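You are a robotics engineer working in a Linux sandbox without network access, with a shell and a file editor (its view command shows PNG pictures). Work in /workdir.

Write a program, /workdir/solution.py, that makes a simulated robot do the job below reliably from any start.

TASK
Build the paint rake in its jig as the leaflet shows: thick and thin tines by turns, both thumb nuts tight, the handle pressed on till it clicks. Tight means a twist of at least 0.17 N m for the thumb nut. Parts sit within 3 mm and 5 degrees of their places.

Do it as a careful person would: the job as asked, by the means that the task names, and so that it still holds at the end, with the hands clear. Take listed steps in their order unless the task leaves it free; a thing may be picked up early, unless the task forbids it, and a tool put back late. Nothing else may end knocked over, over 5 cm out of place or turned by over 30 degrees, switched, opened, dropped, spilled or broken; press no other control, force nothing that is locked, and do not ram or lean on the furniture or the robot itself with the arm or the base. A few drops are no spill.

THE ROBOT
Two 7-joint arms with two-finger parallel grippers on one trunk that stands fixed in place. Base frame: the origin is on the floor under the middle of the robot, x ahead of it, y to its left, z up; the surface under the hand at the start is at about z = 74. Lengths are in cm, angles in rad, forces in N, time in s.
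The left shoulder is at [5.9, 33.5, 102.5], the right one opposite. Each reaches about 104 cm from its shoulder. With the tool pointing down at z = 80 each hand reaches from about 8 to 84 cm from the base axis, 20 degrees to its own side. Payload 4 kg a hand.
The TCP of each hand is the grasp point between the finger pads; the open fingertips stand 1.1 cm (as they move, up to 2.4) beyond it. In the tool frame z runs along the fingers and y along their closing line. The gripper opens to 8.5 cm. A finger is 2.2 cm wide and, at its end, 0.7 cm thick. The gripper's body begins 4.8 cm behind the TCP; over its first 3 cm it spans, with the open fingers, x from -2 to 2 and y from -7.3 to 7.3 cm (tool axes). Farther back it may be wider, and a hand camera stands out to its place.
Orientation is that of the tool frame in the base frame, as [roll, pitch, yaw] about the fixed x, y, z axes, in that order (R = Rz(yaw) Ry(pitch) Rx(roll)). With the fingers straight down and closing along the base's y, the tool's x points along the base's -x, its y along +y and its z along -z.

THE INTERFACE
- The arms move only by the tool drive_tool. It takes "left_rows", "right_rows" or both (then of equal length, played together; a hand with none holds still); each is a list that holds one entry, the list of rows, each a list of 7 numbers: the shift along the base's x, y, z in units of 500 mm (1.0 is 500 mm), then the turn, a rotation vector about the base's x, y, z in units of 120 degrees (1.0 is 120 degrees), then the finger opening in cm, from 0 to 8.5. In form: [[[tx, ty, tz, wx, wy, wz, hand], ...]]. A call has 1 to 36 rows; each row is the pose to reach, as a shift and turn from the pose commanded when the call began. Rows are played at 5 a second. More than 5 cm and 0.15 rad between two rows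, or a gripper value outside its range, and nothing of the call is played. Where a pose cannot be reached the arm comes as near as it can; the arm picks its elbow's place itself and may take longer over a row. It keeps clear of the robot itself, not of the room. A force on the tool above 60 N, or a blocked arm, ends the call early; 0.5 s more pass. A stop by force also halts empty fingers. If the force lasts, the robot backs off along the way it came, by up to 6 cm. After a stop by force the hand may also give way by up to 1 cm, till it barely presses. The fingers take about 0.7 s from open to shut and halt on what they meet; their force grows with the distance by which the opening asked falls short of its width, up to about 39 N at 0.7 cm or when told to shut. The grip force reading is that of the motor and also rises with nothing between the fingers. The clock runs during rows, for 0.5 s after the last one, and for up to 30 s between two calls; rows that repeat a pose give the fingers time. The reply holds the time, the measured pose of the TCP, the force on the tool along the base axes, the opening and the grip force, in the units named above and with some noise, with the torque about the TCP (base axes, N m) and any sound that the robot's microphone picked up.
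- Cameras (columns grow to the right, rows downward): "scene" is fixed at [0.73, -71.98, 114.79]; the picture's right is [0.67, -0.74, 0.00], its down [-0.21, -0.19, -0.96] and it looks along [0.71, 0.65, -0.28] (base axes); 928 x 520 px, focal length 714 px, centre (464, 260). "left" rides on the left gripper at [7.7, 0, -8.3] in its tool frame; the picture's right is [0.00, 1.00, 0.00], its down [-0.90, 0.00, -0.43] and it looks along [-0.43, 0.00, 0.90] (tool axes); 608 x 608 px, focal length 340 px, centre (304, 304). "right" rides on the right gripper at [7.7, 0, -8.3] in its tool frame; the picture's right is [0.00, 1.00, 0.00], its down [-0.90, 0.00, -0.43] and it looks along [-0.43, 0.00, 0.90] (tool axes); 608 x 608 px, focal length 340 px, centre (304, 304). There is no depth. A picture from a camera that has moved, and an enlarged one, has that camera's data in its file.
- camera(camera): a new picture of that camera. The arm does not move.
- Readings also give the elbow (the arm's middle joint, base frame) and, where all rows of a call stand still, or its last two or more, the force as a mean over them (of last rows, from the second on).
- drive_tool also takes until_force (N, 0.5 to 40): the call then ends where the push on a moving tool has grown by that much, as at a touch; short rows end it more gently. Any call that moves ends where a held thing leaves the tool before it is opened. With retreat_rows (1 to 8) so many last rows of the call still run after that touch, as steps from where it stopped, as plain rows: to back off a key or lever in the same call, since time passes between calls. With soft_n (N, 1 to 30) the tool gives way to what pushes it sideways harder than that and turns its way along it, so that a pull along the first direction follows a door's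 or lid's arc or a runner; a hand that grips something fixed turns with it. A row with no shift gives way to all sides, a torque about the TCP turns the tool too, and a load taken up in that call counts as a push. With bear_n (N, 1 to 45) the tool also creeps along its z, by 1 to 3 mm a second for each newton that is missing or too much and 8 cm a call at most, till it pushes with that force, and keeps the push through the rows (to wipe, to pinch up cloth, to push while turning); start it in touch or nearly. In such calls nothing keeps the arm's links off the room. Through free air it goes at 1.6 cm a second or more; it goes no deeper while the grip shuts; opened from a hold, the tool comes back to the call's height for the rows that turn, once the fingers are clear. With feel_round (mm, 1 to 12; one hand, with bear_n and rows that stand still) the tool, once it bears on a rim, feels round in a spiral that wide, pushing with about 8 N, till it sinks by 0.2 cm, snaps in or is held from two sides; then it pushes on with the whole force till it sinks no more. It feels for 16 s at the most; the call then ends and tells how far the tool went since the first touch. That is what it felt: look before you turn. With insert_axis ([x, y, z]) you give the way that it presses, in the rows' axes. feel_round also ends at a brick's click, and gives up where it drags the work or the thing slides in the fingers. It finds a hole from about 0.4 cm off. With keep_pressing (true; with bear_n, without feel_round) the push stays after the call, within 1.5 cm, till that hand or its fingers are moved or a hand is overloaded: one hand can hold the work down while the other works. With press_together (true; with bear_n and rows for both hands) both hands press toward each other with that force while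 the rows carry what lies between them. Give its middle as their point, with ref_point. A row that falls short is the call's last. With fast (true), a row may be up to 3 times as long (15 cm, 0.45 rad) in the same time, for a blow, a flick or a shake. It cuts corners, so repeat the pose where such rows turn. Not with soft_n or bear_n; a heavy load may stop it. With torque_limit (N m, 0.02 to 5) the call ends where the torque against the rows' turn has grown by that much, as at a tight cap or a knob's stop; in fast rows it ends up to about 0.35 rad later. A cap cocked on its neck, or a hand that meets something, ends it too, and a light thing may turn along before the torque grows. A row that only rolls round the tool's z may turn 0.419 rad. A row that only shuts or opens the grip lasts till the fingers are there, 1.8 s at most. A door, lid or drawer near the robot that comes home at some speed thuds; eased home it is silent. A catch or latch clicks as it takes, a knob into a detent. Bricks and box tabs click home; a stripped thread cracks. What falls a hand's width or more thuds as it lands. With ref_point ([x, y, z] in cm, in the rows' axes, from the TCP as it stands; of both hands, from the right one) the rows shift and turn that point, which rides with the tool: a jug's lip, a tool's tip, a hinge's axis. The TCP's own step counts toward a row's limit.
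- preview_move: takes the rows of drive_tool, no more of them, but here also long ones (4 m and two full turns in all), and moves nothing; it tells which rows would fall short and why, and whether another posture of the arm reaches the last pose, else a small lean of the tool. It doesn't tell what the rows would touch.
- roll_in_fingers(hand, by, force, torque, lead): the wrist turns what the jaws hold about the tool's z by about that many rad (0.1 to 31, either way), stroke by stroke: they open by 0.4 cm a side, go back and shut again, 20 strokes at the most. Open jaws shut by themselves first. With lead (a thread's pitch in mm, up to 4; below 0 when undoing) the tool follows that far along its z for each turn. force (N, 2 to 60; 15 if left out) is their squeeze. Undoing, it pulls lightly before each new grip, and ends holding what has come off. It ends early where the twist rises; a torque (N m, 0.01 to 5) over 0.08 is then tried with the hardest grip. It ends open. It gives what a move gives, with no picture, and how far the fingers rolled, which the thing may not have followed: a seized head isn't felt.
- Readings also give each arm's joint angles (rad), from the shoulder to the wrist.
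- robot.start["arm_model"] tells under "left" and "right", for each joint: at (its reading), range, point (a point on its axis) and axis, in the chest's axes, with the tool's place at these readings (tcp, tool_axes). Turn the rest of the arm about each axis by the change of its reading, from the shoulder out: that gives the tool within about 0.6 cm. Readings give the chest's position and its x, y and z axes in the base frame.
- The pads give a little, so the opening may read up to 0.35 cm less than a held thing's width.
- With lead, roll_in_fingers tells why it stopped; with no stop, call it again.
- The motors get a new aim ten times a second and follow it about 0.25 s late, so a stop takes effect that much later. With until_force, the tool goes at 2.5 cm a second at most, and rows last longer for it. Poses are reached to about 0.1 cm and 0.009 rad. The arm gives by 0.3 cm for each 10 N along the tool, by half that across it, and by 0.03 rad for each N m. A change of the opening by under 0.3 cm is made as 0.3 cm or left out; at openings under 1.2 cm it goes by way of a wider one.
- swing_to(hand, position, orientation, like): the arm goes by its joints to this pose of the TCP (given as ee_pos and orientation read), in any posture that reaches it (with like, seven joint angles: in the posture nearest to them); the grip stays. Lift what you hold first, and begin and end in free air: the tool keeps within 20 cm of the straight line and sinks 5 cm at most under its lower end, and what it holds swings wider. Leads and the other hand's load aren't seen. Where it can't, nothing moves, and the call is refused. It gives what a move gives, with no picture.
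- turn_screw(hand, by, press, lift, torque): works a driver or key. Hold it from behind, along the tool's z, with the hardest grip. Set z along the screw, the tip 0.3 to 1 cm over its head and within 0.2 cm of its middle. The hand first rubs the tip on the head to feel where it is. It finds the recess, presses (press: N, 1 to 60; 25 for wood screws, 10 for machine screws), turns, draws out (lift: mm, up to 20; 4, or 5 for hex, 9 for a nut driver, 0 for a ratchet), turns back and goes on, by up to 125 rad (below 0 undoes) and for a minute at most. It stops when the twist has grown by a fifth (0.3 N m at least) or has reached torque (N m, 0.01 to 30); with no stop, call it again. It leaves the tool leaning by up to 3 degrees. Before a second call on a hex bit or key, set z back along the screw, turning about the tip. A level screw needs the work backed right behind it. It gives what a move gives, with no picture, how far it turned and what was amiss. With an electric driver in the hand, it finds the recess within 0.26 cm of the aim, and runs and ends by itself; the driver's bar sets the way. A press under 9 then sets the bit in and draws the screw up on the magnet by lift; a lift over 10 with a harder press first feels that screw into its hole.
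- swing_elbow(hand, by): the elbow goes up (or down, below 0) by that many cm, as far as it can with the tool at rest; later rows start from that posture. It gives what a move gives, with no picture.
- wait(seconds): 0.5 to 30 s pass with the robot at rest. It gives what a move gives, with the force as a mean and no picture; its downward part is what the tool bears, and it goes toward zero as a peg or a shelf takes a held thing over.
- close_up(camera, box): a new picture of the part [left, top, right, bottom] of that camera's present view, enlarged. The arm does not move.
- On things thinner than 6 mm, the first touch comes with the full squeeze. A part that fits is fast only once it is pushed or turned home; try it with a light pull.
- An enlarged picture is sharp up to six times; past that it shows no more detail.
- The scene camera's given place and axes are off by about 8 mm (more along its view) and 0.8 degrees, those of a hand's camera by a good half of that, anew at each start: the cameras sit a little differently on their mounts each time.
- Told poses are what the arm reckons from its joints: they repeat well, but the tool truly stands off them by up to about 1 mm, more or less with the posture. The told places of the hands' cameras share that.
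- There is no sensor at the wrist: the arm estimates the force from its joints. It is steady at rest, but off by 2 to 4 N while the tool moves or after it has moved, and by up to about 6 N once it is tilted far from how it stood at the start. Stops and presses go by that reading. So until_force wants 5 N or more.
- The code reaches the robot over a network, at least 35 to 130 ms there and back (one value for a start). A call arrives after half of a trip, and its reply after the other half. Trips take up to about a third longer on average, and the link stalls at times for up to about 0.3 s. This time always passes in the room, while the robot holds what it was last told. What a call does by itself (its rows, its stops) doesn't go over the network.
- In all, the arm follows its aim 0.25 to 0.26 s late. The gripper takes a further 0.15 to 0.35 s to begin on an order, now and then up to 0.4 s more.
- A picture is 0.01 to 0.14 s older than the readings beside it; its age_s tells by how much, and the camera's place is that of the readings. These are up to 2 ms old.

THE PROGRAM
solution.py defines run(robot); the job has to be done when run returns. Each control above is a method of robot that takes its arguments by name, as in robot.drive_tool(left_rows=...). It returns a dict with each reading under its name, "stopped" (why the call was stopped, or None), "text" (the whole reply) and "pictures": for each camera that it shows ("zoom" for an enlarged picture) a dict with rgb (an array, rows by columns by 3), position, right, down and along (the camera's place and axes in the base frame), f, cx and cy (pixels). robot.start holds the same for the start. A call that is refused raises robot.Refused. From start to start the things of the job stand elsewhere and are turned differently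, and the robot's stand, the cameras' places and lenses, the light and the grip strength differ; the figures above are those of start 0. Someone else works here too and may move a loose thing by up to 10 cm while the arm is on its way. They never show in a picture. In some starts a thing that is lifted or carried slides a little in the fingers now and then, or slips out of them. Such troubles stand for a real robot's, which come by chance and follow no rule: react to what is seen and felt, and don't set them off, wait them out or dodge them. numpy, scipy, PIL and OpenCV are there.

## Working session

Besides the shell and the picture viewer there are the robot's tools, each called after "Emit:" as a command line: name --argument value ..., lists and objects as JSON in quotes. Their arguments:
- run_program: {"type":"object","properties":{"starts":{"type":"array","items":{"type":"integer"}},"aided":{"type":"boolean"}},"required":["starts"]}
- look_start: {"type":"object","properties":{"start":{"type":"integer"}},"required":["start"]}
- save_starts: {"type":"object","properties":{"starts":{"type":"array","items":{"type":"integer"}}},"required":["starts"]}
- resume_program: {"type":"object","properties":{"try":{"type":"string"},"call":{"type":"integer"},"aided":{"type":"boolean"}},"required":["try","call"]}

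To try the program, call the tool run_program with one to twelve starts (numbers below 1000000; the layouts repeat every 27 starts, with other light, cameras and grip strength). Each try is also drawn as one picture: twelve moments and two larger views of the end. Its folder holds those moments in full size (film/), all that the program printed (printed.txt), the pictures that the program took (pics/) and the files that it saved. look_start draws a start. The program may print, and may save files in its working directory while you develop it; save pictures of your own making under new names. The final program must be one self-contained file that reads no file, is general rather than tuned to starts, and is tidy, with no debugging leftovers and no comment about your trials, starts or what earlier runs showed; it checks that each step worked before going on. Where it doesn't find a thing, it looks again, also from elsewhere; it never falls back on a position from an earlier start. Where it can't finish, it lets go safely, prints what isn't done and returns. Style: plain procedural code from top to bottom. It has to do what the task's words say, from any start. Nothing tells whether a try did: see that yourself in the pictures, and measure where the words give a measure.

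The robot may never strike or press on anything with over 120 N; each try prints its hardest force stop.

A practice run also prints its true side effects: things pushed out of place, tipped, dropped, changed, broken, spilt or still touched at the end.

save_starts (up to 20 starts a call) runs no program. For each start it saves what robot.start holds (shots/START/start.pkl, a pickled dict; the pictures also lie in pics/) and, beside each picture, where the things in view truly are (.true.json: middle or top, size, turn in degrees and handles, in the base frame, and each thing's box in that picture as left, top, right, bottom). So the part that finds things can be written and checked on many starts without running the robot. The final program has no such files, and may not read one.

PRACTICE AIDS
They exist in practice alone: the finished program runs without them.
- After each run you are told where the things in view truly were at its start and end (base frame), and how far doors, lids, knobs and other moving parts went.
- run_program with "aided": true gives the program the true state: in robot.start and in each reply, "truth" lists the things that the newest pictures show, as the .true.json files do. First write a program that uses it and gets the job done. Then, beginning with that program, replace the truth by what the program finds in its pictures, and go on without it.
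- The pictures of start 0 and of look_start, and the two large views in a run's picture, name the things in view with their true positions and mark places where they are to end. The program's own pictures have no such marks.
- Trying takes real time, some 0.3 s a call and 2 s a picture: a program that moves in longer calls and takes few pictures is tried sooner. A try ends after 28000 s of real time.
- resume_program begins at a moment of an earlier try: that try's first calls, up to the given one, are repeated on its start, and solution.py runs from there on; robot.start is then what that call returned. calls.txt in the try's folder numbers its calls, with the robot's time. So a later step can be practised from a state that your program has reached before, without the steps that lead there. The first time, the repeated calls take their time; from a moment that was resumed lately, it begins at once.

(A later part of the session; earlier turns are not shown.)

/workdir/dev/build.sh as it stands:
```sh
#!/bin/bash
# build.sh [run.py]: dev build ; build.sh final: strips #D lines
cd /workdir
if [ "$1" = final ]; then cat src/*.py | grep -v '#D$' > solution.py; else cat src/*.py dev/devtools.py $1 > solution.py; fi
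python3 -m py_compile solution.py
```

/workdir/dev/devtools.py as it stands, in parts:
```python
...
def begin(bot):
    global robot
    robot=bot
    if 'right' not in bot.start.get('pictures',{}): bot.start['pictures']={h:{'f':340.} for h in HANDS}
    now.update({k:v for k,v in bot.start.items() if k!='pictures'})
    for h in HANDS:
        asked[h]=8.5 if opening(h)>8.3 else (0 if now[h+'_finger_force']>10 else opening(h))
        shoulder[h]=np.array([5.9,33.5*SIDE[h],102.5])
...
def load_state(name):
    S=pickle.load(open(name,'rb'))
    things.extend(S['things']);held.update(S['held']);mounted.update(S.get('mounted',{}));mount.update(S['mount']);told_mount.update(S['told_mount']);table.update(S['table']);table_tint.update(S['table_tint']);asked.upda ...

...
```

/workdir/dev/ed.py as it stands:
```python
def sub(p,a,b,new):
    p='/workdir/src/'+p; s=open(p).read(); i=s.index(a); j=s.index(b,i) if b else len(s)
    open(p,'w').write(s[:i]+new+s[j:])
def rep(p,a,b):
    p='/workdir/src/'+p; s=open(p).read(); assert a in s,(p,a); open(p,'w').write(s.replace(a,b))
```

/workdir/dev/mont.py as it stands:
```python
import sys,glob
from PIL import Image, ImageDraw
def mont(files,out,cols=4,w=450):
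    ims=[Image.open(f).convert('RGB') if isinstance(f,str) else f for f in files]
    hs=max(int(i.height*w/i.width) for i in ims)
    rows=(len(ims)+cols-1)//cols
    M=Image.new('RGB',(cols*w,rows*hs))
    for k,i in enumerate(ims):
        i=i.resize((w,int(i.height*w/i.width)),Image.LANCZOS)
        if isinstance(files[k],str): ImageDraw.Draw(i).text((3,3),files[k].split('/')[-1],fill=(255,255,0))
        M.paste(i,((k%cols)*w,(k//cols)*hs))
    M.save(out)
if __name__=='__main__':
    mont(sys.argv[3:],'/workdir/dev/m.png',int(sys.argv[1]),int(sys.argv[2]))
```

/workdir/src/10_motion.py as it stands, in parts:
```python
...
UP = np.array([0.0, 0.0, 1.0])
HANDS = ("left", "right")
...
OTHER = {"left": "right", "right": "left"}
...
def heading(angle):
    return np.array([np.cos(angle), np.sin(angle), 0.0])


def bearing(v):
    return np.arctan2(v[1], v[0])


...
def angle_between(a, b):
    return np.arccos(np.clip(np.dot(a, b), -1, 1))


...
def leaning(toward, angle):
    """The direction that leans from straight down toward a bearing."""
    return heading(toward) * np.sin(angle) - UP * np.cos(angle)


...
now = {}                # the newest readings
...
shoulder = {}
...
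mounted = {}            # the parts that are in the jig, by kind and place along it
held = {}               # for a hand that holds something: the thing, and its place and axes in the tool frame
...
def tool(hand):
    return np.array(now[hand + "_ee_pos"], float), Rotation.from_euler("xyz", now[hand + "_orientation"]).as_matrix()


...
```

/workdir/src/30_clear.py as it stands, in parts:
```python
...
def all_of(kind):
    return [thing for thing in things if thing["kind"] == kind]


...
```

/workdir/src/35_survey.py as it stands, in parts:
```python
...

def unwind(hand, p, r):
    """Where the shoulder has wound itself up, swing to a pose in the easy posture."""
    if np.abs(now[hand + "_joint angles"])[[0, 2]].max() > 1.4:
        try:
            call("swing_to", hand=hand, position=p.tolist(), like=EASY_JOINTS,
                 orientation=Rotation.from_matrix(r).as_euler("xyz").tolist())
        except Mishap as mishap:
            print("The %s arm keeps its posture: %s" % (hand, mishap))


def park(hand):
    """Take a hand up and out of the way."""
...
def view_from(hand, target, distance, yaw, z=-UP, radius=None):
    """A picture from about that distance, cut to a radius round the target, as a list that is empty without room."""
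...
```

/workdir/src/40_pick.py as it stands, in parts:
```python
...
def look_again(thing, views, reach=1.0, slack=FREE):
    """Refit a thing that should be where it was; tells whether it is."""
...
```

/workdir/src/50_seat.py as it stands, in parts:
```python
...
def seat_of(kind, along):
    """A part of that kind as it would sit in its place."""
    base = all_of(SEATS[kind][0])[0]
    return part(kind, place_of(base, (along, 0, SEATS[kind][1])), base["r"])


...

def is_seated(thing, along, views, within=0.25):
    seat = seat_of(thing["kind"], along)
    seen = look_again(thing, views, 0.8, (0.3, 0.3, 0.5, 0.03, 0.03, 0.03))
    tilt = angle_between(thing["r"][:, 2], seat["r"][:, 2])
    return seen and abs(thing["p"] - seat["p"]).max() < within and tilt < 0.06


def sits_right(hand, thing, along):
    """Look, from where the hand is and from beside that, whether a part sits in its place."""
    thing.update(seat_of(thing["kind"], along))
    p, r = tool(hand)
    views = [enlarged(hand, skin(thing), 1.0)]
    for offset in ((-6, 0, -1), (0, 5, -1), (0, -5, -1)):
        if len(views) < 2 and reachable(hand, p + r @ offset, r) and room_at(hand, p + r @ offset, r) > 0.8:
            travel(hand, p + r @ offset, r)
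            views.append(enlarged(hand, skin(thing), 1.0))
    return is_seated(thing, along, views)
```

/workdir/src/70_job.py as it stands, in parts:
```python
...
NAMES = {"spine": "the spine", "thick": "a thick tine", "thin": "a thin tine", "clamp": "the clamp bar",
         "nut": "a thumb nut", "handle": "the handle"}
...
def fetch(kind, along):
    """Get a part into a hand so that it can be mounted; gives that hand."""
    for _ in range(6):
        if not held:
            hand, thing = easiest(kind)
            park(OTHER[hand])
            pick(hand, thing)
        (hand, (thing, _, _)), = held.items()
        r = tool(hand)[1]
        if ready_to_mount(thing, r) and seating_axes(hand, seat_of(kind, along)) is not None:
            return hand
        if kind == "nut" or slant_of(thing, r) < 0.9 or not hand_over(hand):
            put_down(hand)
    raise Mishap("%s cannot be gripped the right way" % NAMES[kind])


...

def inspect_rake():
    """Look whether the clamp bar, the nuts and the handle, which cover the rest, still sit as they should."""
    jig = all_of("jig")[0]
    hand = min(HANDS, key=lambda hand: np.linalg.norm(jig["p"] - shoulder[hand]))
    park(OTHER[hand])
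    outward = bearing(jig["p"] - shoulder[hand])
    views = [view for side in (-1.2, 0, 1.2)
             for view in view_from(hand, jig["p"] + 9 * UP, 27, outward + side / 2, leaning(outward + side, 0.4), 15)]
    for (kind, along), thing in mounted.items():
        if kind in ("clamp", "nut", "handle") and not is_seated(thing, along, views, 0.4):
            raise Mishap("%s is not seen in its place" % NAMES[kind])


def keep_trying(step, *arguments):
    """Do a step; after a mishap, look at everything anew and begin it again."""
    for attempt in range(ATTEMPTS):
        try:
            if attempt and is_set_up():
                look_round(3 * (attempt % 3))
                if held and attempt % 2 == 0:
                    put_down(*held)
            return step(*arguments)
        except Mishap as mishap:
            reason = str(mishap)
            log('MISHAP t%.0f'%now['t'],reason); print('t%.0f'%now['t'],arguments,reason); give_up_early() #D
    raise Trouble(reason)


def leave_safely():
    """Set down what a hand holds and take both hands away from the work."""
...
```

Emit:
run_program --starts '[49,50,51,52,53,61,63,64]'

```text
start 49: the program ran to its end; ended at 1212 s after 668 calls; force stops 0; side effects: none; picture: runs/032_start49/film.png
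truly, at the start (base frame, cm): rake jig middle [62.0, 6.9, 77.3], turned 162.0 degrees; rake spine middle [58.5, -32.8, 77.1], turned -90.0 degrees; thick tine middle [62.5, 21.4, 77.6], turned -90.0 degrees; thin tine middle [67.5, 34.6, 77.6], turned -90.0 degrees; thick tine middle [62.5, 34.6, 77.6], turned -90.0 degrees; thin tine middle [67.5, 25.8, 77.6], turned -90.0 degrees; thick tine middle [67.5, 30.2, 77.6], turned -90.0 degrees; thin tine middle [62.5, 25.8, 77.6], turned -90.0 degrees; thick tine middle [62.5, 30.2, 77.6], turned -90.0 degrees; clamp bar middle [64.4, -32.7, 76.1], turned -90.0 degrees; thumb nut middle [74.1, -19.1, 75.2], turned -70.0 degrees; thumb nut middle [72.0, -30.7, 75.5], turned -90.0 degrees; rake handle middle [77.0, -34.2, 75.9], turned 52.0 degrees; parts board middle [65.5, 28.0, 76.5], turned -90.0 degrees; paint-stained t-shirt middle [71.0, 53.5, 79.4], its own corners (two of the hem, then the upper outer ends) [[73.1, 62.8, 74.2], [72.7, 59.2, 74.1], [63.2, 63.3, 76.1], [69.4, 63.0, 74.2]], the middle of its top edge [71.2, 48.6, 83.9], 12% lying open; parts board middle [66.0, -32.7, 74.4], turned -90.0 degrees
truly, at the end (base frame, cm): rake jig middle [61.7, 7.0, 77.3], turned 162.0 degrees; rake spine middle [61.7, 7.1, 82.0], turned 162.0 degrees; thick tine middle [68.6, 4.9, 79.7], turned -60.0 degrees; thin tine middle [57.2, 8.5, 79.7], turned -63.0 degrees; thick tine middle [54.9, 9.2, 79.7], turned -67.0 degrees; thin tine middle [61.7, 7.1, 79.7], turned -58.0 degrees; thick tine middle [64.0, 6.4, 79.7], turned -63.0 degrees; thin tine middle [66.3, 5.6, 79.7], turned -61.0 degrees; thick tine middle [59.5, 7.8, 79.7], turned -67.0 degrees; clamp bar middle [61.8, 7.1, 83.4], turned 163.0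 degrees; thumb nut middle [52.0, 10.1, 83.8], turned 149.0 degrees; thumb nut middle [71.4, 4.0, 83.8], turned -122.0 degrees; rake handle middle [61.8, 7.1, 87.1], turned -60.0 degrees; parts board middle [65.5, 28.0, 76.5], turned -90.0 degrees; parts board middle [66.0, -32.7, 74.4], turned -90.0 degrees; paint-stained t-shirt middle [71.0, 53.5, 79.4], its own corners (two of the hem, then the upper outer ends) [[73.1, 62.8, 74.2], [72.7, 59.2, 74.1], [63.2, 63.3, 76.1], [69.4, 63.0, 74.2]], the middle of its top edge [71.2, 48.6, 83.9], 12% lying open
t946 () a nut is not down on the clamp bar
The rake is built.

start 50: the program ran to its end; ended at 1183 s after 626 calls; force stops 0; side effects: none; picture: runs/032_start50/film.png
truly, at the start (base frame, cm): rake jig middle [61.7, -4.4, 77.3], turned 169.0 degrees; rake spine middle [51.9, -38.1, 75.3], turned -87.0 degrees; thick tine middle [62.5, 21.4, 77.6], turned -90.0 degrees; thin tine middle [67.5, 34.6, 77.6], turned -90.0 degrees; thick tine middle [62.5, 34.6, 77.6], turned -90.0 degrees; thin tine middle [67.5, 25.8, 77.6], turned -90.0 degrees; thick tine middle [67.5, 30.2, 77.6], turned -90.0 degrees; thin tine middle [62.5, 25.8, 77.6], turned -90.0 degrees; thick tine middle [62.5, 30.2, 77.6], turned -90.0 degrees; clamp bar middle [65.7, -27.2, 76.1], turned 93.0 degrees; thumb nut middle [71.7, -17.5, 75.2], turned 0.0 degrees; thumb nut middle [74.4, -28.7, 75.5], turned 33.0 degrees; rake handle middle [72.4, -33.6, 76.3], turned 33.0 degrees; parts board middle [65.5, 28.0, 76.5], turned -90.0 degrees; parts board middle [66.5, -31.0, 74.4], turned -90.0 degrees
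truly, at the end (base frame, cm): rake jig middle [60.9, -4.3, 77.3], turned 169.0 degrees; rake spine middle [60.8, -4.3, 82.0], turned 169.0 degrees; thick tine middle [67.9, -5.7, 79.7], turned -47.0 degrees; thick tine middle [53.7, -3.0, 79.7], turned -57.0 degrees; thin tine middle [60.8, -4.4, 79.7], turned -62.0 degrees; thin tine middle [65.5, -5.3, 79.7], turned -56.0 degrees; thick tine middle [63.2, -4.8, 79.7], turned -56.0 degrees; clamp bar middle [60.9, -4.4, 83.4], turned -11.0 degrees; thumb nut middle [50.8, -2.4, 83.8], turned 174.0 degrees; thumb nut middle [70.8, -6.3, 83.8], turned -35.0 degrees; rake handle middle [60.9, -4.4, 87.1], turned -98.0 degrees; parts board middle [65.3, 28.0, 76.5], turned -90.0 degrees; parts board middle [66.5, -31.0, 74.4], turned -90.0 degrees; paint-stained t-shirt middle [71.0, 53.5, 79.4], its own corners (two of the hem, then the upper outer ends) [[73.1, 62.8, 74.2], [72.7, 59.2, 74.1], [63.2, 63.3, 76.1], [69.4, 63.0, 74.2]], the middle of its top edge [71.2, 48.6, 83.9], 12% lying open
The rake is built.

start 51: the program ran to its end; ended at 1118 s after 598 calls; force stops 0; side effects: none; picture: runs/032_start51/film.png
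truly, at the start (base frame, cm): rake jig middle [53.4, 0.9, 77.3], turned 28.0 degrees; rake spine middle [53.7, -29.8, 77.1], turned -99.0 degrees; thick tine middle [57.5, 21.4, 77.6], turned -90.0 degrees; thin tine middle [62.5, 34.6, 77.6], turned -90.0 degrees; thick tine middle [57.5, 34.6, 77.6], turned -90.0 degrees; thin tine middle [62.5, 25.8, 77.6], turned -90.0 degrees; thick tine middle [62.5, 30.2, 77.6], turned -90.0 degrees; thin tine middle [57.5, 25.8, 77.6], turned -90.0 degrees; thick tine middle [57.5, 30.2, 77.6], turned -90.0 degrees; clamp bar middle [59.4, -30.7, 76.1], turned -99.0 degrees; thumb nut middle [71.0, -18.8, 75.3], turned 96.0 degrees; thumb nut middle [70.3, -29.2, 75.5], turned 145.0 degrees; rake handle middle [70.5, -36.8, 76.2], turned 8.0 degrees; parts board middle [60.5, 28.0, 76.5], turned -90.0 degrees; parts board middle [61.1, -30.9, 74.4], turned -99.0 degrees; paint-stained t-shirt middle [66.0, 53.5, 79.4], its own corners (two of the hem, then the upper outer ends) [[68.1, 62.9, 74.2], [67.7, 59.2, 74.1], [58.2, 63.3, 76.1], [64.4, 63.0, 74.2]], the middle of its top edge [66.2, 48.6, 83.9], 12% lying open
truly, at the end (base frame, cm): rake jig middle [53.4, 0.9, 77.3], turned 28.0 degrees; rake spine middle [53.3, 0.9, 82.0], turned -152.0 degrees; thick tine middle [59.7, 4.4, 79.7], turned -17.0 degrees; thick tine middle [51.2, -0.2, 79.7], turned -20.0 degrees; thick tine middle [55.4, 2.1, 79.7], turned -34.0 degrees; clamp bar middle [53.3, 0.9, 83.4], turned -152.0 degrees; thumb nut middle [62.3, 5.8, 83.8], turned -84.0 degrees; thumb nut middle [44.4, -3.9, 83.8], turned 138.0 degrees; rake handle middle [53.3, 0.9, 87.1], turned -47.0 degrees; parts board middle [60.5, 28.0, 76.5], turned -90.0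 degrees; parts board middle [61.1, -30.9, 74.4], turned -99.0 degrees; paint-stained t-shirt middle [66.0, 53.5, 79.4], its own corners (two of the hem, then the upper outer ends) [[68.1, 62.9, 74.2], [67.7, 59.2, 74.1], [58.2, 63.3, 76.1], [64.4, 63.0, 74.2]], the middle of its top edge [66.2, 48.6, 83.9], 12% lying open
t898 () a nut is not down on the clamp bar
The rake is built.

start 52: the program ran to its end; ended at 1141 s after 601 calls; force stops 0; side effects: none; picture: runs/032_start52/film.png
truly, at the start (base frame, cm): rake jig middle [64.6, -2.9, 77.3], turned 147.0 degrees; rake spine middle [61.0, -33.2, 77.1], turned -84.0 degrees; thick tine middle [62.5, 21.4, 77.6], turned -90.0 degrees; thin tine middle [67.5, 34.6, 77.6], turned -90.0 degrees; thick tine middle [62.5, 34.6, 77.6], turned -90.0 degrees; thin tine middle [67.5, 25.8, 77.6], turned -90.0 degrees; thick tine middle [67.5, 30.2, 77.6], turned -90.0 degrees; thin tine middle [62.5, 25.8, 77.6], turned -90.0 degrees; thick tine middle [62.5, 30.2, 77.6], turned -90.0 degrees; clamp bar middle [67.1, -33.8, 76.1], turned 87.0 degrees; thumb nut middle [74.7, -19.7, 75.5], turned -174.0 degrees; thumb nut middle [74.2, -29.9, 75.5], turned -84.0 degrees; rake handle middle [73.8, -34.0, 76.3], turned 144.0 degrees; parts board middle [65.5, 28.0, 76.5], turned -90.0 degrees
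truly, at the end (base frame, cm): rake jig middle [63.9, -2.5, 77.3], turned 147.0 degrees; rake spine middle [63.9, -2.5, 82.0], turned 147.0 degrees; thick tine middle [69.9, -6.5, 79.7], turned -80.0 degrees; thin tine middle [63.8, -2.6, 79.7], turned -75.0 degrees; thick tine middle [61.9, -1.2, 79.7], turned -82.0 degrees; thin tine middle [67.9, -5.1, 79.7], turned -78.0 degrees; thick tine middle [65.8, -3.9, 79.7], turned -80.0 degrees; clamp bar middle [63.8, -2.5, 83.4], turned -33.0 degrees; thumb nut middle [72.4, -8.1, 83.8], turned 135.0 degrees; thumb nut middle [55.3, 3.1, 83.8], turned -163.0 degrees; rake handle middle [63.8, -2.5, 87.1], turned -67.0 degrees; parts board middle [65.5, 28.0, 76.5], turned -90.0 degrees; parts board middle [68.4, -32.5, 74.4], turned -84.0 degrees; paint-stained t-shirt middle [71.0, 53.5, 79.4], its own corners (two of the hem, then the upper outer ends) [[73.1, 62.9, 74.2], [72.7, 59.2, 74.1], [63.2, 63.4, 76.1], [69.4, 63.0, 74.2]], the middle of its top edge [71.1, 48.6, 83.9], 12% lying open
t1013 () the left hand was stopped on its way
The rake is built.

start 53: the program ran to its end; ended at 1116 s after 586 calls; force stops 0; side effects: none; picture: runs/032_start53/film.png
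truly, at the start (base frame, cm): rake jig middle [59.8, 8.6, 77.3], turned 179.0 degrees; rake spine middle [58.8, -29.1, 77.1], turned -90.0 degrees; thick tine middle [62.5, 21.4, 77.6], turned -90.0 degrees; thin tine middle [67.5, 34.6, 77.6], turned -90.0 degrees; thick tine middle [62.5, 34.6, 77.6], turned -90.0 degrees; thin tine middle [67.5, 25.8, 77.6], turned -90.0 degrees; thick tine middle [67.5, 30.2, 77.6], turned -90.0 degrees; thin tine middle [62.5, 25.8, 77.6], turned -90.0 degrees; thick tine middle [62.5, 30.2, 77.6], turned -90.0 degrees; clamp bar middle [64.7, -29.1, 76.1], turned -90.0 degrees; thumb nut middle [73.5, -17.2, 75.5], turned -45.0 degrees; thumb nut middle [76.9, -25.9, 75.2], turned 114.0 degrees; rake handle middle [72.9, -36.5, 76.3], turned -173.0 degrees; parts board middle [65.5, 28.0, 76.5], turned -90.0 degrees; parts board middle [66.3, -29.1, 74.4], turned -90.0 degrees
truly, at the end (base frame, cm): rake jig middle [59.3, 8.8, 77.3], turned 180.0 degrees; rake spine middle [59.2, 8.9, 82.0], turned 180.0 degrees; thick tine middle [52.0, 8.9, 79.7], turned -47.0 degrees; thin tine middle [64.0, 8.8, 79.7], turned -48.0 degrees; thick tine middle [66.4, 8.8, 79.7], turned -45.0 degrees; thin tine middle [59.2, 8.8, 79.7], turned -46.0 degrees; thick tine middle [61.6, 8.8, 79.7], turned -48.0 degrees; thin tine middle [54.4, 8.9, 79.7], turned -43.0 degrees; thick tine middle [56.8, 8.9, 79.7], turned -50.0 degrees; clamp bar middle [59.2, 8.8, 83.4], turned 180.0 degrees; thumb nut middle [49.0, 8.9, 83.8], turned -36.0 degrees; thumb nut middle [69.4, 8.8, 83.8], turned -2.0 degrees; rake handle middle [59.2, 8.8, 87.1], turned -58.0 degrees; parts board middle [65.4, 28.0, 76.5], turned -90.0 degrees; parts board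 middle [66.3, -29.1, 74.4], turned -90.0 degrees; paint-stained t-shirt middle [71.0, 53.5, 79.4], its own corners (two of the hem, then the upper outer ends) [[73.1, 62.8, 74.2], [72.7, 59.2, 74.1], [63.2, 63.3, 76.1], [69.4, 63.0, 74.2]], the middle of its top edge [71.2, 48.6, 83.9], 12% lying open
The rake is built.

start 61: the program ran to its end; ended at 1264 s after 679 calls; force stops 0; side effects: none; picture: runs/032_start61/film.png
truly, at the start (base frame, cm): rake jig middle [55.7, 2.9, 77.3], turned 57.0 degrees; rake spine middle [50.1, -23.8, 76.9], turned 105.0 degrees; thick tine middle [57.5, 26.4, 77.6], turned -90.0 degrees; thin tine middle [62.5, 39.6, 77.6], turned -90.0 degrees; thick tine middle [57.5, 39.6, 77.6], turned -90.0 degrees; thin tine middle [62.5, 30.8, 77.6], turned -90.0 degrees; thick tine middle [62.5, 35.2, 77.6], turned -90.0 degrees; thin tine middle [57.5, 30.8, 77.6], turned -90.0 degrees; thick tine middle [57.5, 35.2, 77.6], turned -90.0 degrees; clamp bar middle [59.8, -26.0, 76.1], turned -90.0 degrees; thumb nut middle [69.4, -16.4, 75.5], turned -27.0 degrees; thumb nut middle [66.7, -25.5, 75.5], turned -80.0 degrees; rake handle middle [71.8, -30.9, 76.2], turned 28.0 degrees; parts board middle [60.5, 33.0, 76.5], turned -90.0 degrees; parts board middle [61.5, -26.0, 74.4], turned -90.0 degrees; leaflet middle [87.1, 15.2, 87.3], turned -74.0 degrees
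truly, at the end (base frame, cm): rake jig middle [54.6, 3.0, 77.3], turned 58.0 degrees; rake spine middle [54.6, 2.9, 82.0], turned 58.0 degrees; thick tine middle [58.4, 9.0, 79.7], turned 13.0 degrees; thin tine middle [52.0, -1.2, 79.7], turned -167.0 degrees; thick tine middle [53.3, 0.9, 79.7], turned -167.0 degrees; thin tine middle [54.6, 2.9, 79.7], turned -163.0 degrees; thick tine middle [55.9, 5.0, 79.7], turned 13.0 degrees; clamp bar middle [54.5, 2.9, 83.4], turned -122.0 degrees; thumb nut middle [49.1, -5.7, 83.8], turned -86.0 degrees; thumb nut middle [60.1, 11.5, 83.8], turned -144.0 degrees; rake handle middle [54.5, 2.9, 87.1], turned -73.0 degrees; parts board middle [60.5, 33.0, 76.5], turned -90.0 degrees; parts board middle [61.5, -26.0, 74.4], turned -90.0 degrees; paint-stained t-shirt middle [66.0, 58.5, 79.4], its own corners (two of the hem, then the upper outer ends) [[68.1, 67.9, 74.2], [67.7, 64.2, 74.1], [58.2, 68.3, 76.1], [64.4, 68.0, 74.2]], the middle of its top edge [66.2, 53.6, 83.9], 12% lying open
t452 ('clamp', 0) the clamp slipped out of the fingers
The rake is built.

start 63: the program ran to its end; ended at 1047 s after 547 calls; force stops 0; side effects: none; picture: runs/032_start63/film.png
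truly, at the start (base frame, cm): rake jig middle [53.5, -0.7, 77.3], turned 25.0 degrees; rake spine middle [50.8, -34.2, 77.1], turned 104.0 degrees; thick tine middle [57.5, 26.4, 77.6], turned -90.0 degrees; thin tine middle [62.5, 39.6, 77.6], turned -90.0 degrees; thick tine middle [57.5, 39.6, 77.6], turned -90.0 degrees; thin tine middle [62.5, 30.8, 77.6], turned -90.0 degrees; thick tine middle [62.5, 35.2, 77.6], turned -90.0 degrees; thin tine middle [57.5, 30.8, 77.6], turned -90.0 degrees; thick tine middle [57.5, 35.2, 77.6], turned -90.0 degrees; clamp bar middle [59.4, -26.4, 76.1], turned -94.0 degrees; thumb nut middle [71.9, -21.0, 75.3], turned 109.0 degrees; thumb nut middle [64.6, -23.6, 75.5], turned -171.0 degrees; rake handle middle [64.0, -45.8, 75.4], turned 87.0 degrees; parts board middle [61.0, -26.5, 74.4], turned -94.0 degrees; parts board middle [60.5, 33.0, 76.5], turned -90.0 degrees; leaflet middle [86.2, -4.6, 87.3], turned -90.0 degrees
truly, at the end (base frame, cm): rake jig middle [53.5, -0.7, 77.3], turned 25.0 degrees; rake spine middle [53.5, -0.7, 82.0], turned 25.0 degrees; thick tine middle [46.9, -3.7, 79.7], turned -17.0 degrees; thin tine middle [57.8, 1.3, 79.7], turned -18.0 degrees; thick tine middle [60.0, 2.4, 79.7], turned -23.0 degrees; thin tine middle [53.5, -0.7, 79.7], turned -15.0 degrees; thick tine middle [51.3, -1.7, 79.7], turned -20.0 degrees; thin tine middle [49.1, -2.7, 79.7], turned -19.0 degrees; thick tine middle [55.7, 0.3, 79.7], turned -19.0 degrees; clamp bar middle [53.4, -0.6, 83.4], turned -155.0 degrees; thumb nut middle [62.7, 3.6, 83.8], turned 155.0 degrees; thumb nut middle [44.2, -5.0, 83.8], turned 138.0 degrees; rake handle middle [53.4, -0.6, 87.1], turned -172.0 degrees; parts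 board middle [60.5, 33.0, 76.5], turned -90.0 degrees; parts board middle [61.0, -26.5, 74.4], turned -94.0 degrees; paint-stained t-shirt middle [66.0, 58.5, 79.4], its own corners (two of the hem, then the upper outer ends) [[68.1, 67.9, 74.2], [67.7, 64.2, 74.1], [58.2, 68.3, 76.1], [64.4, 68.0, 74.2]], the middle of its top edge [66.2, 53.6, 83.9], 12% lying open
The rake is built.

start 64: the program ran to its end; ended at 1308 s after 702 calls; force stops 0; side effects: none; picture: runs/032_start64/film.png
truly, at the start (base frame, cm): rake jig middle [62.6, 11.9, 77.3], turned -141.0 degrees; rake spine middle [59.4, -20.1, 77.1], turned 84.0 degrees; thick tine middle [62.5, 31.4, 77.6], turned -90.0 degrees; thin tine middle [67.5, 44.6, 77.6], turned -90.0 degrees; thick tine middle [62.5, 44.6, 77.6], turned -90.0 degrees; thin tine middle [67.5, 35.8, 77.6], turned -90.0 degrees; thick tine middle [67.5, 40.2, 77.6], turned -90.0 degrees; thin tine middle [62.5, 35.8, 77.6], turned -90.0 degrees; thick tine middle [62.5, 40.2, 77.6], turned -90.0 degrees; clamp bar middle [65.8, -21.8, 76.1], turned -87.0 degrees; thumb nut middle [75.8, -13.0, 75.5], turned 31.0 degrees; thumb nut middle [72.5, -20.3, 75.5], turned -128.0 degrees; rake handle middle [72.7, -32.7, 76.2], turned -52.0 degrees; parts board middle [65.5, 38.0, 76.5], turned -90.0 degrees; parts board middle [67.5, -21.7, 74.4], turned -87.0 degrees
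truly, at the end (base frame, cm): rake jig middle [62.0, 11.4, 77.3], turned -141.0 degrees; rake spine middle [61.9, 11.4, 82.0], turned 39.0 degrees; thin tine middle [65.6, 14.4, 79.7], turned -5.0 degrees; thick tine middle [67.4, 15.9, 79.7], turned 35.0 degrees; thick tine middle [60.1, 9.8, 79.7], turned -8.0 degrees; thin tine middle [61.9, 11.3, 79.7], turned -6.0 degrees; thick tine middle [63.8, 12.9, 79.7], turned -5.0 degrees; clamp bar middle [61.9, 11.4, 83.4], turned -140.0 degrees; thumb nut middle [69.8, 17.9, 83.8], turned -128.0 degrees; thumb nut middle [54.0, 4.9, 83.8], turned -164.0 degrees; rake handle middle [61.9, 11.4, 87.1], turned -107.0 degrees; parts board middle [65.4, 38.0, 76.5], turned -90.0 degrees; parts board middle [67.5, -21.7, 74.4], turned -87.0 degrees; paint-stained t-shirt middle [71.0, 63.5, 79.4], its own corners (two of the hem, then the upper outer ends) [[73.1, 72.8, 74.2], [72.8, 69.2, 74.1], [63.2, 73.3, 76.1], [69.4, 73.0, 74.2]], the middle of its top edge [71.2, 58.6, 83.9], 12% lying open
t330 ('thick', 7.2) the thick slipped out of the fingers
The rake is built.
```

```bash
cd /workdir; for s in 49 51; do echo == $s; grep -B9 -A0 'MISHAP' runs/032_start$s/log.txt | cut -c1-210;  grep '^tighten' runs/032_start$s/log.txt; done; echo == 52; grep -B8 'MISHAP' runs/032_start52/log.txt | cut -c1-230; grep -B3 -A3 ' 1013 ' runs/032_start52/elbow.txt | cut -c1-170; ls runs/032_start50/film
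cat > dev/ends.py <<'EOF'
import sys,glob
from PIL import Image
sys.path.insert(0,'/workdir/dev')
ims=[]
for a in sys.argv[1:]:
    run=glob.glob('/workdir/runs/'+a.replace('_','_start'))[0]
    ps=sorted(glob.glob(run+'/pics/*.png'))[-3:]
    ims+= [Image.open(p).convert('RGB').resize((300,300)) for p in ps]
from mont import mont
mont(ims,'/workdir/dev/m.png',6,260)
EOF
python3 dev/ends.py 032_50 032_51 032_52 032_61 032_64 032_49
```

```text
== 49
tighten 10.2 {10.2} set() 5.94 height 0.06
t912 look nut p [60.13  7.42 83.23] d [ 0.04  0.15 -0.01] rot [ 0.08 -0.    0.  ] s0.73 n200 #98
  call drive_tool {'until_force': 10} t 914.6 right [60.14  7.37 85.81] F [ 2.  -0.2  1.1] op 4.32  []
  call roll_in_fingers {'hand': 'right', 'by': 4.71238898038469, 'force': 15, 'torque': 0.26, 'lead': 1.0} t 927.4 right [60.07  7.4  85.91] F [ 2.3 -0.8  0.4] op 3.72 the twist at the wrist rose to the torque 
t927 look nut p [60.12  7.39 83.24] d [-0.01 -0.02  0.01] rot [ 0.04 -0.01  0.  ] s0.85 n104 #99
  call roll_in_fingers {'hand': 'right', 'by': 1.1309733552923238, 'force': 15, 'torque': 0.38, 'lead': 1.0} t 944.2 right [60.12  7.32 85.93] F [ 2.4 -0.8  0. ] op 3.63  ['fingers rolled: 1.134', 'strokes: 3']
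t944 look nut p [60.08  7.29 83.23] d [-0.04 -0.1   0.01] rot [-0.01 -0.04 -0.  ] s0.82 n104 #100
tighten -10.2 {10.2, -10.2} {-10.2} 6.19 height -0.02
t946 look nut p [60.    7.39 83.  ] d [-0.05 -0.11 -0.25] rot [ 0.17  0.42 -0.  ] s0.82 n189 #101
MISHAP t946 a nut is not down on the clamp bar
tighten -10.2 set() set() 5.25 height 0.05
tighten 10.2 set() set() 5.25 height 0.14
tighten -10.2 set() set() 6.0 height -0.02
tighten 10.2 {10.2} set() 5.94 height 0.06
tighten -10.2 {10.2, -10.2} {-10.2} 6.19 height -0.02
tighten -10.2 {-10.2} set() 6.19 height -0.02
tighten 10.2 {10.2, -10.2} {10.2} 5.95 height 0.05
tighten -10.2 {10.2, -10.2} {10.2, -10.2} 6.38 height 0.0
== 51
tighten -10.2 {-10.2} set() 5.91 height 0.02
t861 look nut p [62.29  5.76 83.18] d [-0.05  0.11 -0.08] rot [-0.1   0.04 -0.  ] s0.87 n200 #94
  call drive_tool {'until_force': 10} t 865.3 right [62.24  5.7  85.87] F [ 0.8 -0.8 -0.6] op 4.28  []
  call roll_in_fingers {'hand': 'right', 'by': 4.71238898038469, 'force': 15, 'torque': 0.26, 'lead': 1.0} t 880.3 right [62.4   5.77 86.  ] F [ 1.  -0.1 -0.5] op 3.67 the twist at the wrist rose to the torque 
t880 look nut p [62.41  5.74 83.23] d [ 0.12 -0.01  0.05] rot [-0.    0.04 -0.  ] s0.84 n101 #95
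  call roll_in_fingers {'hand': 'right', 'by': 1.1309733552923238, 'force': 15, 'torque': 0.38, 'lead': 1.0} t 893.9 right [62.41  5.7  86.02] F [ 0.6 -2.6 -1.4] op 3.6 the twist at the wrist rose to the torque
t894 look nut p [62.48  5.74 83.23] d [ 0.07 -0.01  0.01] rot [ 0.01  0.02 -0.  ] s0.83 n101 #96
tighten 10.2 {10.2, -10.2} {10.2} 6.09 height -0.06
t898 look nut p [62.38  5.75 83.04] d [ 0.02  0.06 -0.25] rot [ 0.02  1.19 -0.  ] s0.82 n172 #97
MISHAP t898 a nut is not down on the clamp bar
tighten -10.2 set() set() 5.25 height 0.1
tighten 10.2 set() set() 5.25 height 0.03
tighten -10.2 {-10.2} set() 5.91 height 0.01
tighten 10.2 {-10.2} set() 6.0 height -0.03
tighten -10.2 {-10.2} set() 5.91 height 0.02
tighten 10.2 {10.2, -10.2} {10.2} 6.09 height -0.06
tighten -10.2 {-10.2} set() 5.92 height 0.01
tighten 10.2 {10.2, -10.2} {10.2} 6.11 height -0.04
tighten -10.2 {10.2, -10.2} {10.2, -10.2} 5.93 height 0.0
== 52
t996 look clamp p [57.81  1.35 82.18] d [-0.01 -0.01 -0.11] rot [-0.19  0.13 -0.04] s0.77 n130 #110
t998 hold handle p [57.76  1.44 85.09] d [ 0.   -0.    0.01] rot [ 0.04 -0.01 -0.05] s0.82 n104 #111
settled 0.018
  call drive_tool {'until_force': 8} t 1004.2 left [57.69  1.41 90.43] F [-0.1 -0.5  2.2] op 2.68  []
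short 0.12 [-0.03 -0.04 -0.12] [-0.1 -0.5  2.2]
  call drive_tool {'until_force': 24} t 1008.0 left [57.79  1.3  90.31] F [-3.2  2.9 20.6] op 2.68  ['heard: snap']
===== slide the jig back to its place ()
  call drive_tool {} t 1013.1 left [57.3   3.46 97.5 ] F [ 0.  -0.8  0.7] op 4.24  ['left hand out of reach, approached as far as the arm can: row 5 (row 5: joint 6, 7 at its end (1 is at the shoulder); short by 1.1 cm and 0.14 ra
MISHAP t1013 the left hand was stopped on its way
drive 1008 left [58.  1. 90.] z [ 0. -0. -1.] elbow [ 39.  26. 128.] sw 38 tw -0.03 [ 0.2  0.9 -0.8  1.1 -2.5 -1.3  2.8]
drive 1010 left [58.  1. 90.] z [ 0. -0. -1.] elbow [ 39.  26. 128.] sw 38 tw -0.03 [ 0.2  0.9 -0.8  1.1 -2.5 -1.3  2.8]
drive 1011 left [58.  1. 94.] z [ 0. -0. -1.] elbow [ 38.  26. 129.] sw 39 tw -0.03 [ 0.2  0.9 -0.8  1.  -2.5 -1.4  2.8]
drive 1013 left [57.  3. 98.] z [ 0. -0. -1.] elbow [ 47.  29. 113.] sw 107 tw -0.56 [ 0.1  1.3 -2.   1.  -1.6 -2.   3.1]
swing 1023 left [ 42.  40. 102.] z [-0.  0. -1.] elbow [ 13.  36. 144.] sw 2 tw -1.75 [-0.3  0.2 -0.1  1.7  0.   1.2  1.7]
drive 1025 left [ 42.  40. 102.] z [-0.  0. -1.] elbow [ 13.  36. 144.] sw 2 tw -1.75 [-0.3  0.2 -0.1  1.8  0.   1.2  1.7]
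drive 1027 right [ 61. -31. 101.] z [-0.  0. -1.] elbow [ 31. -41. 135.] sw 25 tw 2.41 [-0.3  0.7 -0.6  1.1  0.4  1.5  2.2]
00_0s.png
01_25s.png
02_66s.png
03_131s.png
04_185s.png
05_229s.png
06_320s.png
07_401s.png
08_626s.png
09_815s.png
10_1094s.png
11_1183s.png
```

View /workdir/dev/m.png

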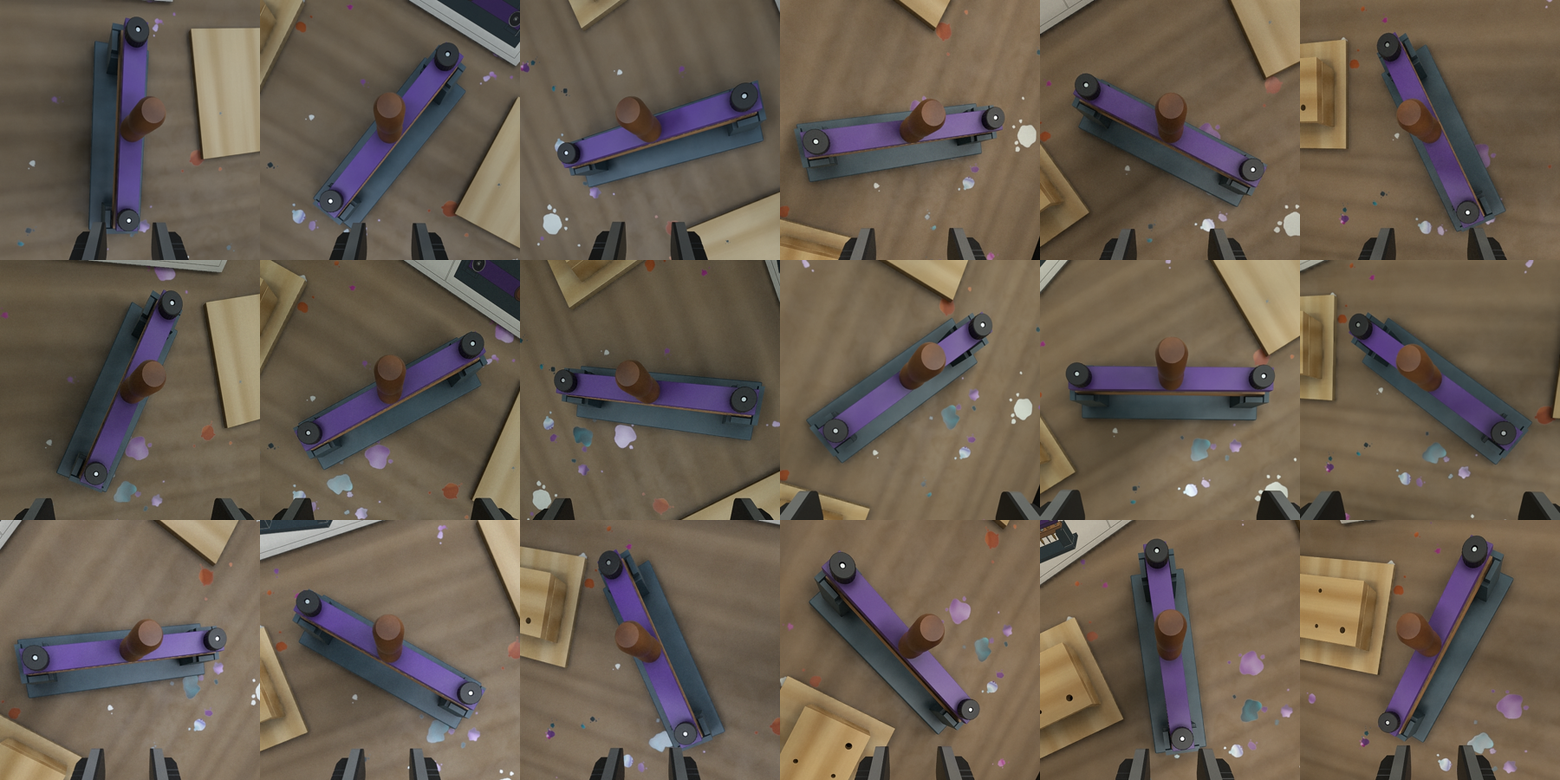

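```bash
cd /workdir; cat > /tmp/w.py <<'EOF'
import glob,re,numpy as np
for f in sorted(glob.glob('/workdir/runs/0[23]*/elbow.txt')):
    prev={}
    for i,l in enumerate(open(f)):
        h=l.split()[2]; j=np.array(l[l.rindex('[')+1:l.rindex(']')].split(),float)
        fl=j[5]<0
        if fl!=prev.get(h,False): print(f[14:25],l.strip()[:150])
        prev[h]=fl
EOF
python3 /tmp/w.py | head -50; awk '$2>960 && $2<1000 && $3=="left"' runs/032_start52/elbow.txt | cut -c1-150
```

```text
027_start42 drive 616 right [ 39. -16.  79.] z [ 0.5 -0.  -0.9] elbow [ 16.  -9. 136.] sw -20 tw -0.69 [ 1.2  0.7  0.6  2.5  0.2 -0.3 -0.9]
027_start42 drive 625 right [ 40. -16.  84.] z [ 0.  0. -1.] elbow [ 21. -20. 140.] sw -9 tw 0.02 [ 0.7  0.5  0.3  2.  -0.3  0.7  0.3]
028_start40 drive 1002 left [42.  2. 85.] z [ 0.1 -0.7 -0.7] elbow [ 34.  43. 132.] sw 36 tw -1.17 [-0.3  0.8 -0.9  2.2  0.4 -0.1  0.9]
028_start40 drive 1016 left [41.  7. 91.] z [ 0.1 -0.7 -0.7] elbow [ 29.  50. 133.] sw 43 tw -1.31 [-0.6  0.8 -1.2  2.2  0.4  0.2  0.9]
028_start40 drive 1352 right [ 44. -16.  81.] z [ 0.7 -0.  -0.7] elbow [ 24. -14. 135.] sw -1 tw -0.67 [ 0.8  0.7  0.1  2.5 -0.7 -0.8 -0.1]
031_start56 drive 669 right [43. -8. 81.] z [ 0.6 -0.  -0.8] elbow [ 11.  -6. 134.] sw -25 tw -0.82 [ 1.4  0.7  0.7  2.3 -0.1 -0.1 -0.8]
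031_start56 drive 678 right [44. -8. 84.] z [-0.  0. -1.] elbow [ 27. -22. 137.] sw 5 tw 0.47 [ 0.5  0.6 -0.1  1.8  0.1  0.8  0.4]
032_start49 drive 592 right [ 44. -16.  77.] z [ 0.4 -0.  -0.9] elbow [ 24. -15. 136.] sw -10 tw -0.55 [ 0.8  0.6  0.3  2.3 -0.1 -0.1 -0.4]
032_start49 drive 594 right [ 42. -16.  81.] z [ 0.4  0.  -0.9] elbow [ 20. -17. 139.] sw -11 tw -0.57 [ 0.9  0.5  0.4  2.3 -0.2  0.  -0.4]
032_start50 drive 674 right [ 43. -16.  77.] z [ 0.4  0.  -0.9] elbow [ 24. -15. 136.] sw -10 tw -0.56 [ 0.8  0.6  0.3  2.3 -0.2 -0.2 -0.4]
032_start50 drive 676 right [ 42. -16.  81.] z [ 0.4  0.  -0.9] elbow [ 19. -16. 139.] sw -11 tw -0.59 [ 0.9  0.5  0.4  2.4 -0.2 -0.  -0.4]
032_start51 drive 532 right [ 47. -20.  81.] z [ 0.5 -0.  -0.9] elbow [ 23. -18. 138.] sw -11 tw -0.41 [ 0.7  0.6  0.4  2.3  0.  -0.2 -0.5]
032_start51 drive 541 right [ 48. -20.  84.] z [-0.  0. -1.] elbow [ 30. -32. 137.] sw 11 tw 0.72 [ 0.1  0.6 -0.3  1.8  0.2  0.8  0.5]
032_start52 drive 993 left [52.  5. 95.] z [ 0.  0. -1.] elbow [ 37.  33. 130.] sw 48 tw -0.04 [ 0.   0.9 -1.1  1.3 -2.4 -1.4  2.6]
032_start52 swing 1023 left [ 42.  40. 102.] z [-0.  0. -1.] elbow [ 13.  36. 144.] sw 2 tw -1.75 [-0.3  0.2 -0.1  1.7  0.   1.2  1.7]
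032_start53 drive 588 right [ 43. -12.  81.] z [ 0.5 -0.  -0.8] elbow [ 15.  -9. 136.] sw -19 tw -0.72 [ 1.2  0.6  0.6  2.4 -0.2 -0.2 -0.6]
032_start53 drive 597 right [ 44. -12.  84.] z [ 0. -0. -1.] elbow [ 26. -23. 138.] sw 2 tw 0.44 [ 0.5  0.6 -0.   1.8  0.   0.7  0.4]
drive 972 left [43.  9. 95.] z [ 0.3 -0.6 -0.7] elbow [ 19.  41. 142.] sw 18 tw -0.56 [-0.5  0.4 -0.9  2.3 -1.6  0.3  2.2]
drive 973 left [44.  6. 92.] z [ 0.3 -0.6 -0.7] elbow [ 23.  37. 141.] sw 15 tw -0.48 [-0.2  0.4 -0.6  2.3 -1.9  0.3  2.5]
drive 974 left [45.  6. 92.] z [ 0.3 -0.6 -0.7] elbow [ 23.  37. 141.] sw 15 tw -0.47 [-0.2  0.4 -0.6  2.3 -2.   0.3  2.5]
drive 975 left [45.  6. 91.] z [ 0.3 -0.6 -0.7] elbow [ 24.  36. 141.] sw 15 tw -0.45 [-0.1  0.4 -0.6  2.3 -2.   0.3  2.6]
drive 976 left [46.  4. 90.] z [ 0.3 -0.6 -0.7] elbow [ 25.  34. 140.] sw 13 tw -0.42 [-0.   0.5 -0.5  2.3 -2.1  0.4  2.7]
drive 977 left [46.  4. 90.] z [ 0.3 -0.6 -0.7] elbow [ 26.  34. 140.] sw 13 tw -0.42 [-0.   0.5 -0.5  2.3 -2.1  0.4  2.7]
drive 979 left [46.  4. 90.] z [ 0.3 -0.6 -0.7] elbow [ 26.  34. 140.] sw 13 tw -0.42 [-0.   0.5 -0.5  2.3 -2.1  0.4  2.7]
drive 980 left [46.  4. 90.] z [ 0.3 -0.6 -0.7] elbow [ 26.  34. 140.] sw 13 tw -0.42 [-0.   0.5 -0.5  2.3 -2.1  0.4  2.7]
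drive 993 left [52.  5. 95.] z [ 0.  0. -1.] elbow [ 37.  33. 130.] sw 48 tw -0.04 [ 0.   0.9 -1.1  1.3 -2.4 -1.4  2.6]
swing 995 left [52.  5. 95.] z [ 0. -0. -1.] elbow [ 31.  27. 136.] sw 21 tw -0.04 [ 0.2  0.7 -0.6  1.3 -2.8 -1.2  2.9]
drive 996 left [55. -3. 94.] z [ 0.  0. -1.] elbow [ 37.  23. 129.] sw 37 tw 0.05 [ 0.3  0.9 -0.8  1.  -2.5 -1.4  2.8]
drive 998 left [58.  1. 92.] z [ 0. -0. -1.] elbow [ 38.  26. 128.] sw 38 tw -0.03 [ 0.2  0.9 -0.8  1.  -2.5 -1.4  2.8]
drive 999 left [58.  1. 92.] z [ 0. -0. -1.] elbow [ 38.  26. 128.] sw 38 tw -0.03 [ 0.2  0.9 -0.8  1.  -2.5 -1.4  2.8]
drive 999 left [58.  1. 92.] z [ 0. -0. -1.] elbow [ 39.  26. 128.] sw 38 tw -0.03 [ 0.2  0.9 -0.8  1.  -2.5 -1.4  2.8]
```

```bash
cd /workdir; cat > /tmp/e.py <<'EOF'
exec(open('/workdir/dev/ed.py').read())
sub('50_seat.py','def is_seated(','def sits_right(','''def is_seated(thing, along, views, within=0.25):
    """Whether the views show the part level in its place. It cannot be too low, though it may seem a little so."""
    seat = seat_of(thing["kind"], along)
    seen = look_again(thing, views, 0.8, (0.3, 0.3, 0.5, 0.03, 0.03, 0.03))
    off = thing["p"] - seat["p"]
    return (seen and abs(off[:2]).max() < within and -0.6 < off[2] < within
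            and angle_between(thing["r"][:, 2], seat["r"][:, 2]) < 0.06)


''')
rep('35_survey.py','''def unwind(hand, p, r):
    """Where the shoulder has wound itself up, swing to a pose in the easy posture."""
    if np.abs(now[hand + "_joint angles"])[[0, 2]].max() > 1.4:''','''def is_wound_up(hand):
    return (np.abs(now[hand + "_joint angles"])[[0, 2, 4]] > (1.4, 1.4, 1.6)).any()


def unwind(hand, p, r):
    """Where the shoulder or the wrist has wound itself up, swing to a pose in the easy posture."""
    if is_wound_up(hand):''')
rep('70_job.py','''        (hand, (thing, _, _)), = held.items()
        r = tool(hand)[1]
''','''        (hand, (thing, _, _)), = held.items()
        if is_wound_up(hand):
            park(hand)
        r = tool(hand)[1]
''')
sub('70_job.py','def inspect_rake','def keep_trying','''def inspect_rake():
    """Look from the side whether all parts of the finished rake still sit as they should."""
    jig = all_of("jig")[0]
    hand = min(HANDS, key=lambda hand: np.linalg.norm(jig["p"] - shoulder[hand]))
    park(OTHER[hand])
    outward = bearing(jig["p"] - shoulder[hand])
    across = bearing(jig["r"][:, 1] * np.sign(jig["r"][:, 1] @ heading(outward)))
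    views = [view for side, lean in ((0, 0.2), (-0.5, 0.95), (0.5, 0.95))
             for view in view_from(hand, jig["p"] + 8 * UP, 25, across, leaning(across + side, lean), 15)]
    for (kind, along), thing in mounted.items():
        if not is_seated(thing, along, views, 0.4):
            print("%s is not seen in its place" % NAMES[kind])


''')
EOF
python3 /tmp/e.py
cat > dev/r7.py <<'EOF'
def run(bot):
    begin(bot); load_state(STATE)
    inspect_rake(); leave_safely()
EOF
(cat dev/r7.py; echo "STATE='/workdir/runs/032_start51/state.pkl'") > /tmp/r.py; dev/build.sh /tmp/r.py; tail -2 runs/032_start51/calls.txt | cut -c1-100;  tail -1 runs/032_start50/calls.txt | cut -c1-100
```

```text
597 1113.9 s close_up
598 1117.8 s drive_tool
626 1183.0 s drive_tool
```

Emit:
resume_program --try "032_start51" --call 598

```text
start 51: the program ran to its end; ended at 1129 s after 7 calls; force stops 0; side effects: none; picture: runs/033_start51/film.png
truly, at the start (base frame, cm): rake jig middle [53.4, 0.9, 77.3], turned 28.0 degrees; rake spine middle [53.7, -29.8, 77.1], turned -99.0 degrees; thick tine middle [57.5, 21.4, 77.6], turned -90.0 degrees; thin tine middle [62.5, 34.6, 77.6], turned -90.0 degrees; thick tine middle [57.5, 34.6, 77.6], turned -90.0 degrees; thin tine middle [62.5, 25.8, 77.6], turned -90.0 degrees; thick tine middle [62.5, 30.2, 77.6], turned -90.0 degrees; thin tine middle [57.5, 25.8, 77.6], turned -90.0 degrees; thick tine middle [57.5, 30.2, 77.6], turned -90.0 degrees; clamp bar middle [59.4, -30.7, 76.1], turned -99.0 degrees; thumb nut middle [71.0, -18.8, 75.3], turned 96.0 degrees; thumb nut middle [70.3, -29.2, 75.5], turned 145.0 degrees; rake handle middle [70.5, -36.8, 76.2], turned 8.0 degrees; parts board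 middle [60.5, 28.0, 76.5], turned -90.0 degrees; parts board middle [61.1, -30.9, 74.4], turned -99.0 degrees; paint-stained t-shirt middle [66.0, 53.5, 79.4], its own corners (two of the hem, then the upper outer ends) [[68.1, 62.9, 74.2], [67.7, 59.2, 74.1], [58.2, 63.3, 76.1], [64.4, 63.0, 74.2]], the middle of its top edge [66.2, 48.6, 83.9], 12% lying open
truly, at the end (base frame, cm): rake jig middle [53.4, 0.9, 77.3], turned 28.0 degrees; rake spine middle [53.3, 0.9, 82.0], turned -152.0 degrees; thick tine middle [47.0, -2.5, 79.7], turned -2.0 degrees; thin tine middle [57.6, 3.3, 79.7], turned -15.0 degrees; thick tine middle [59.7, 4.4, 79.7], turned -17.0 degrees; thin tine middle [53.3, 0.9, 79.7], turned -18.0 degrees; thick tine middle [51.2, -0.2, 79.7], turned -20.0 degrees; thin tine middle [49.2, -1.3, 79.7], turned -16.0 degrees; thick tine middle [55.4, 2.1, 79.7], turned -34.0 degrees; clamp bar middle [53.3, 0.9, 83.4], turned -152.0 degrees; thumb nut middle [62.3, 5.8, 83.8], turned -84.0 degrees; thumb nut middle [44.4, -3.9, 83.8], turned 138.0 degrees; rake handle middle [53.3, 0.9, 87.1], turned -47.0 degrees; parts board middle [60.5, 28.0, 76.5], turned -90.0 degrees; parts board middle [61.1, -30.9, 74.4], turned -99.0 degrees; paint-stained t-shirt middle [66.0, 53.5, 79.4], its own corners (two of the hem, then the upper outer ends) [[68.1, 62.9, 74.2], [67.7, 59.2, 74.1], [58.2, 63.3, 76.1], [64.4, 63.0, 74.2]], the middle of its top edge [66.2, 48.6, 83.9], 12% lying open
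a thin tine is not seen in its place
```

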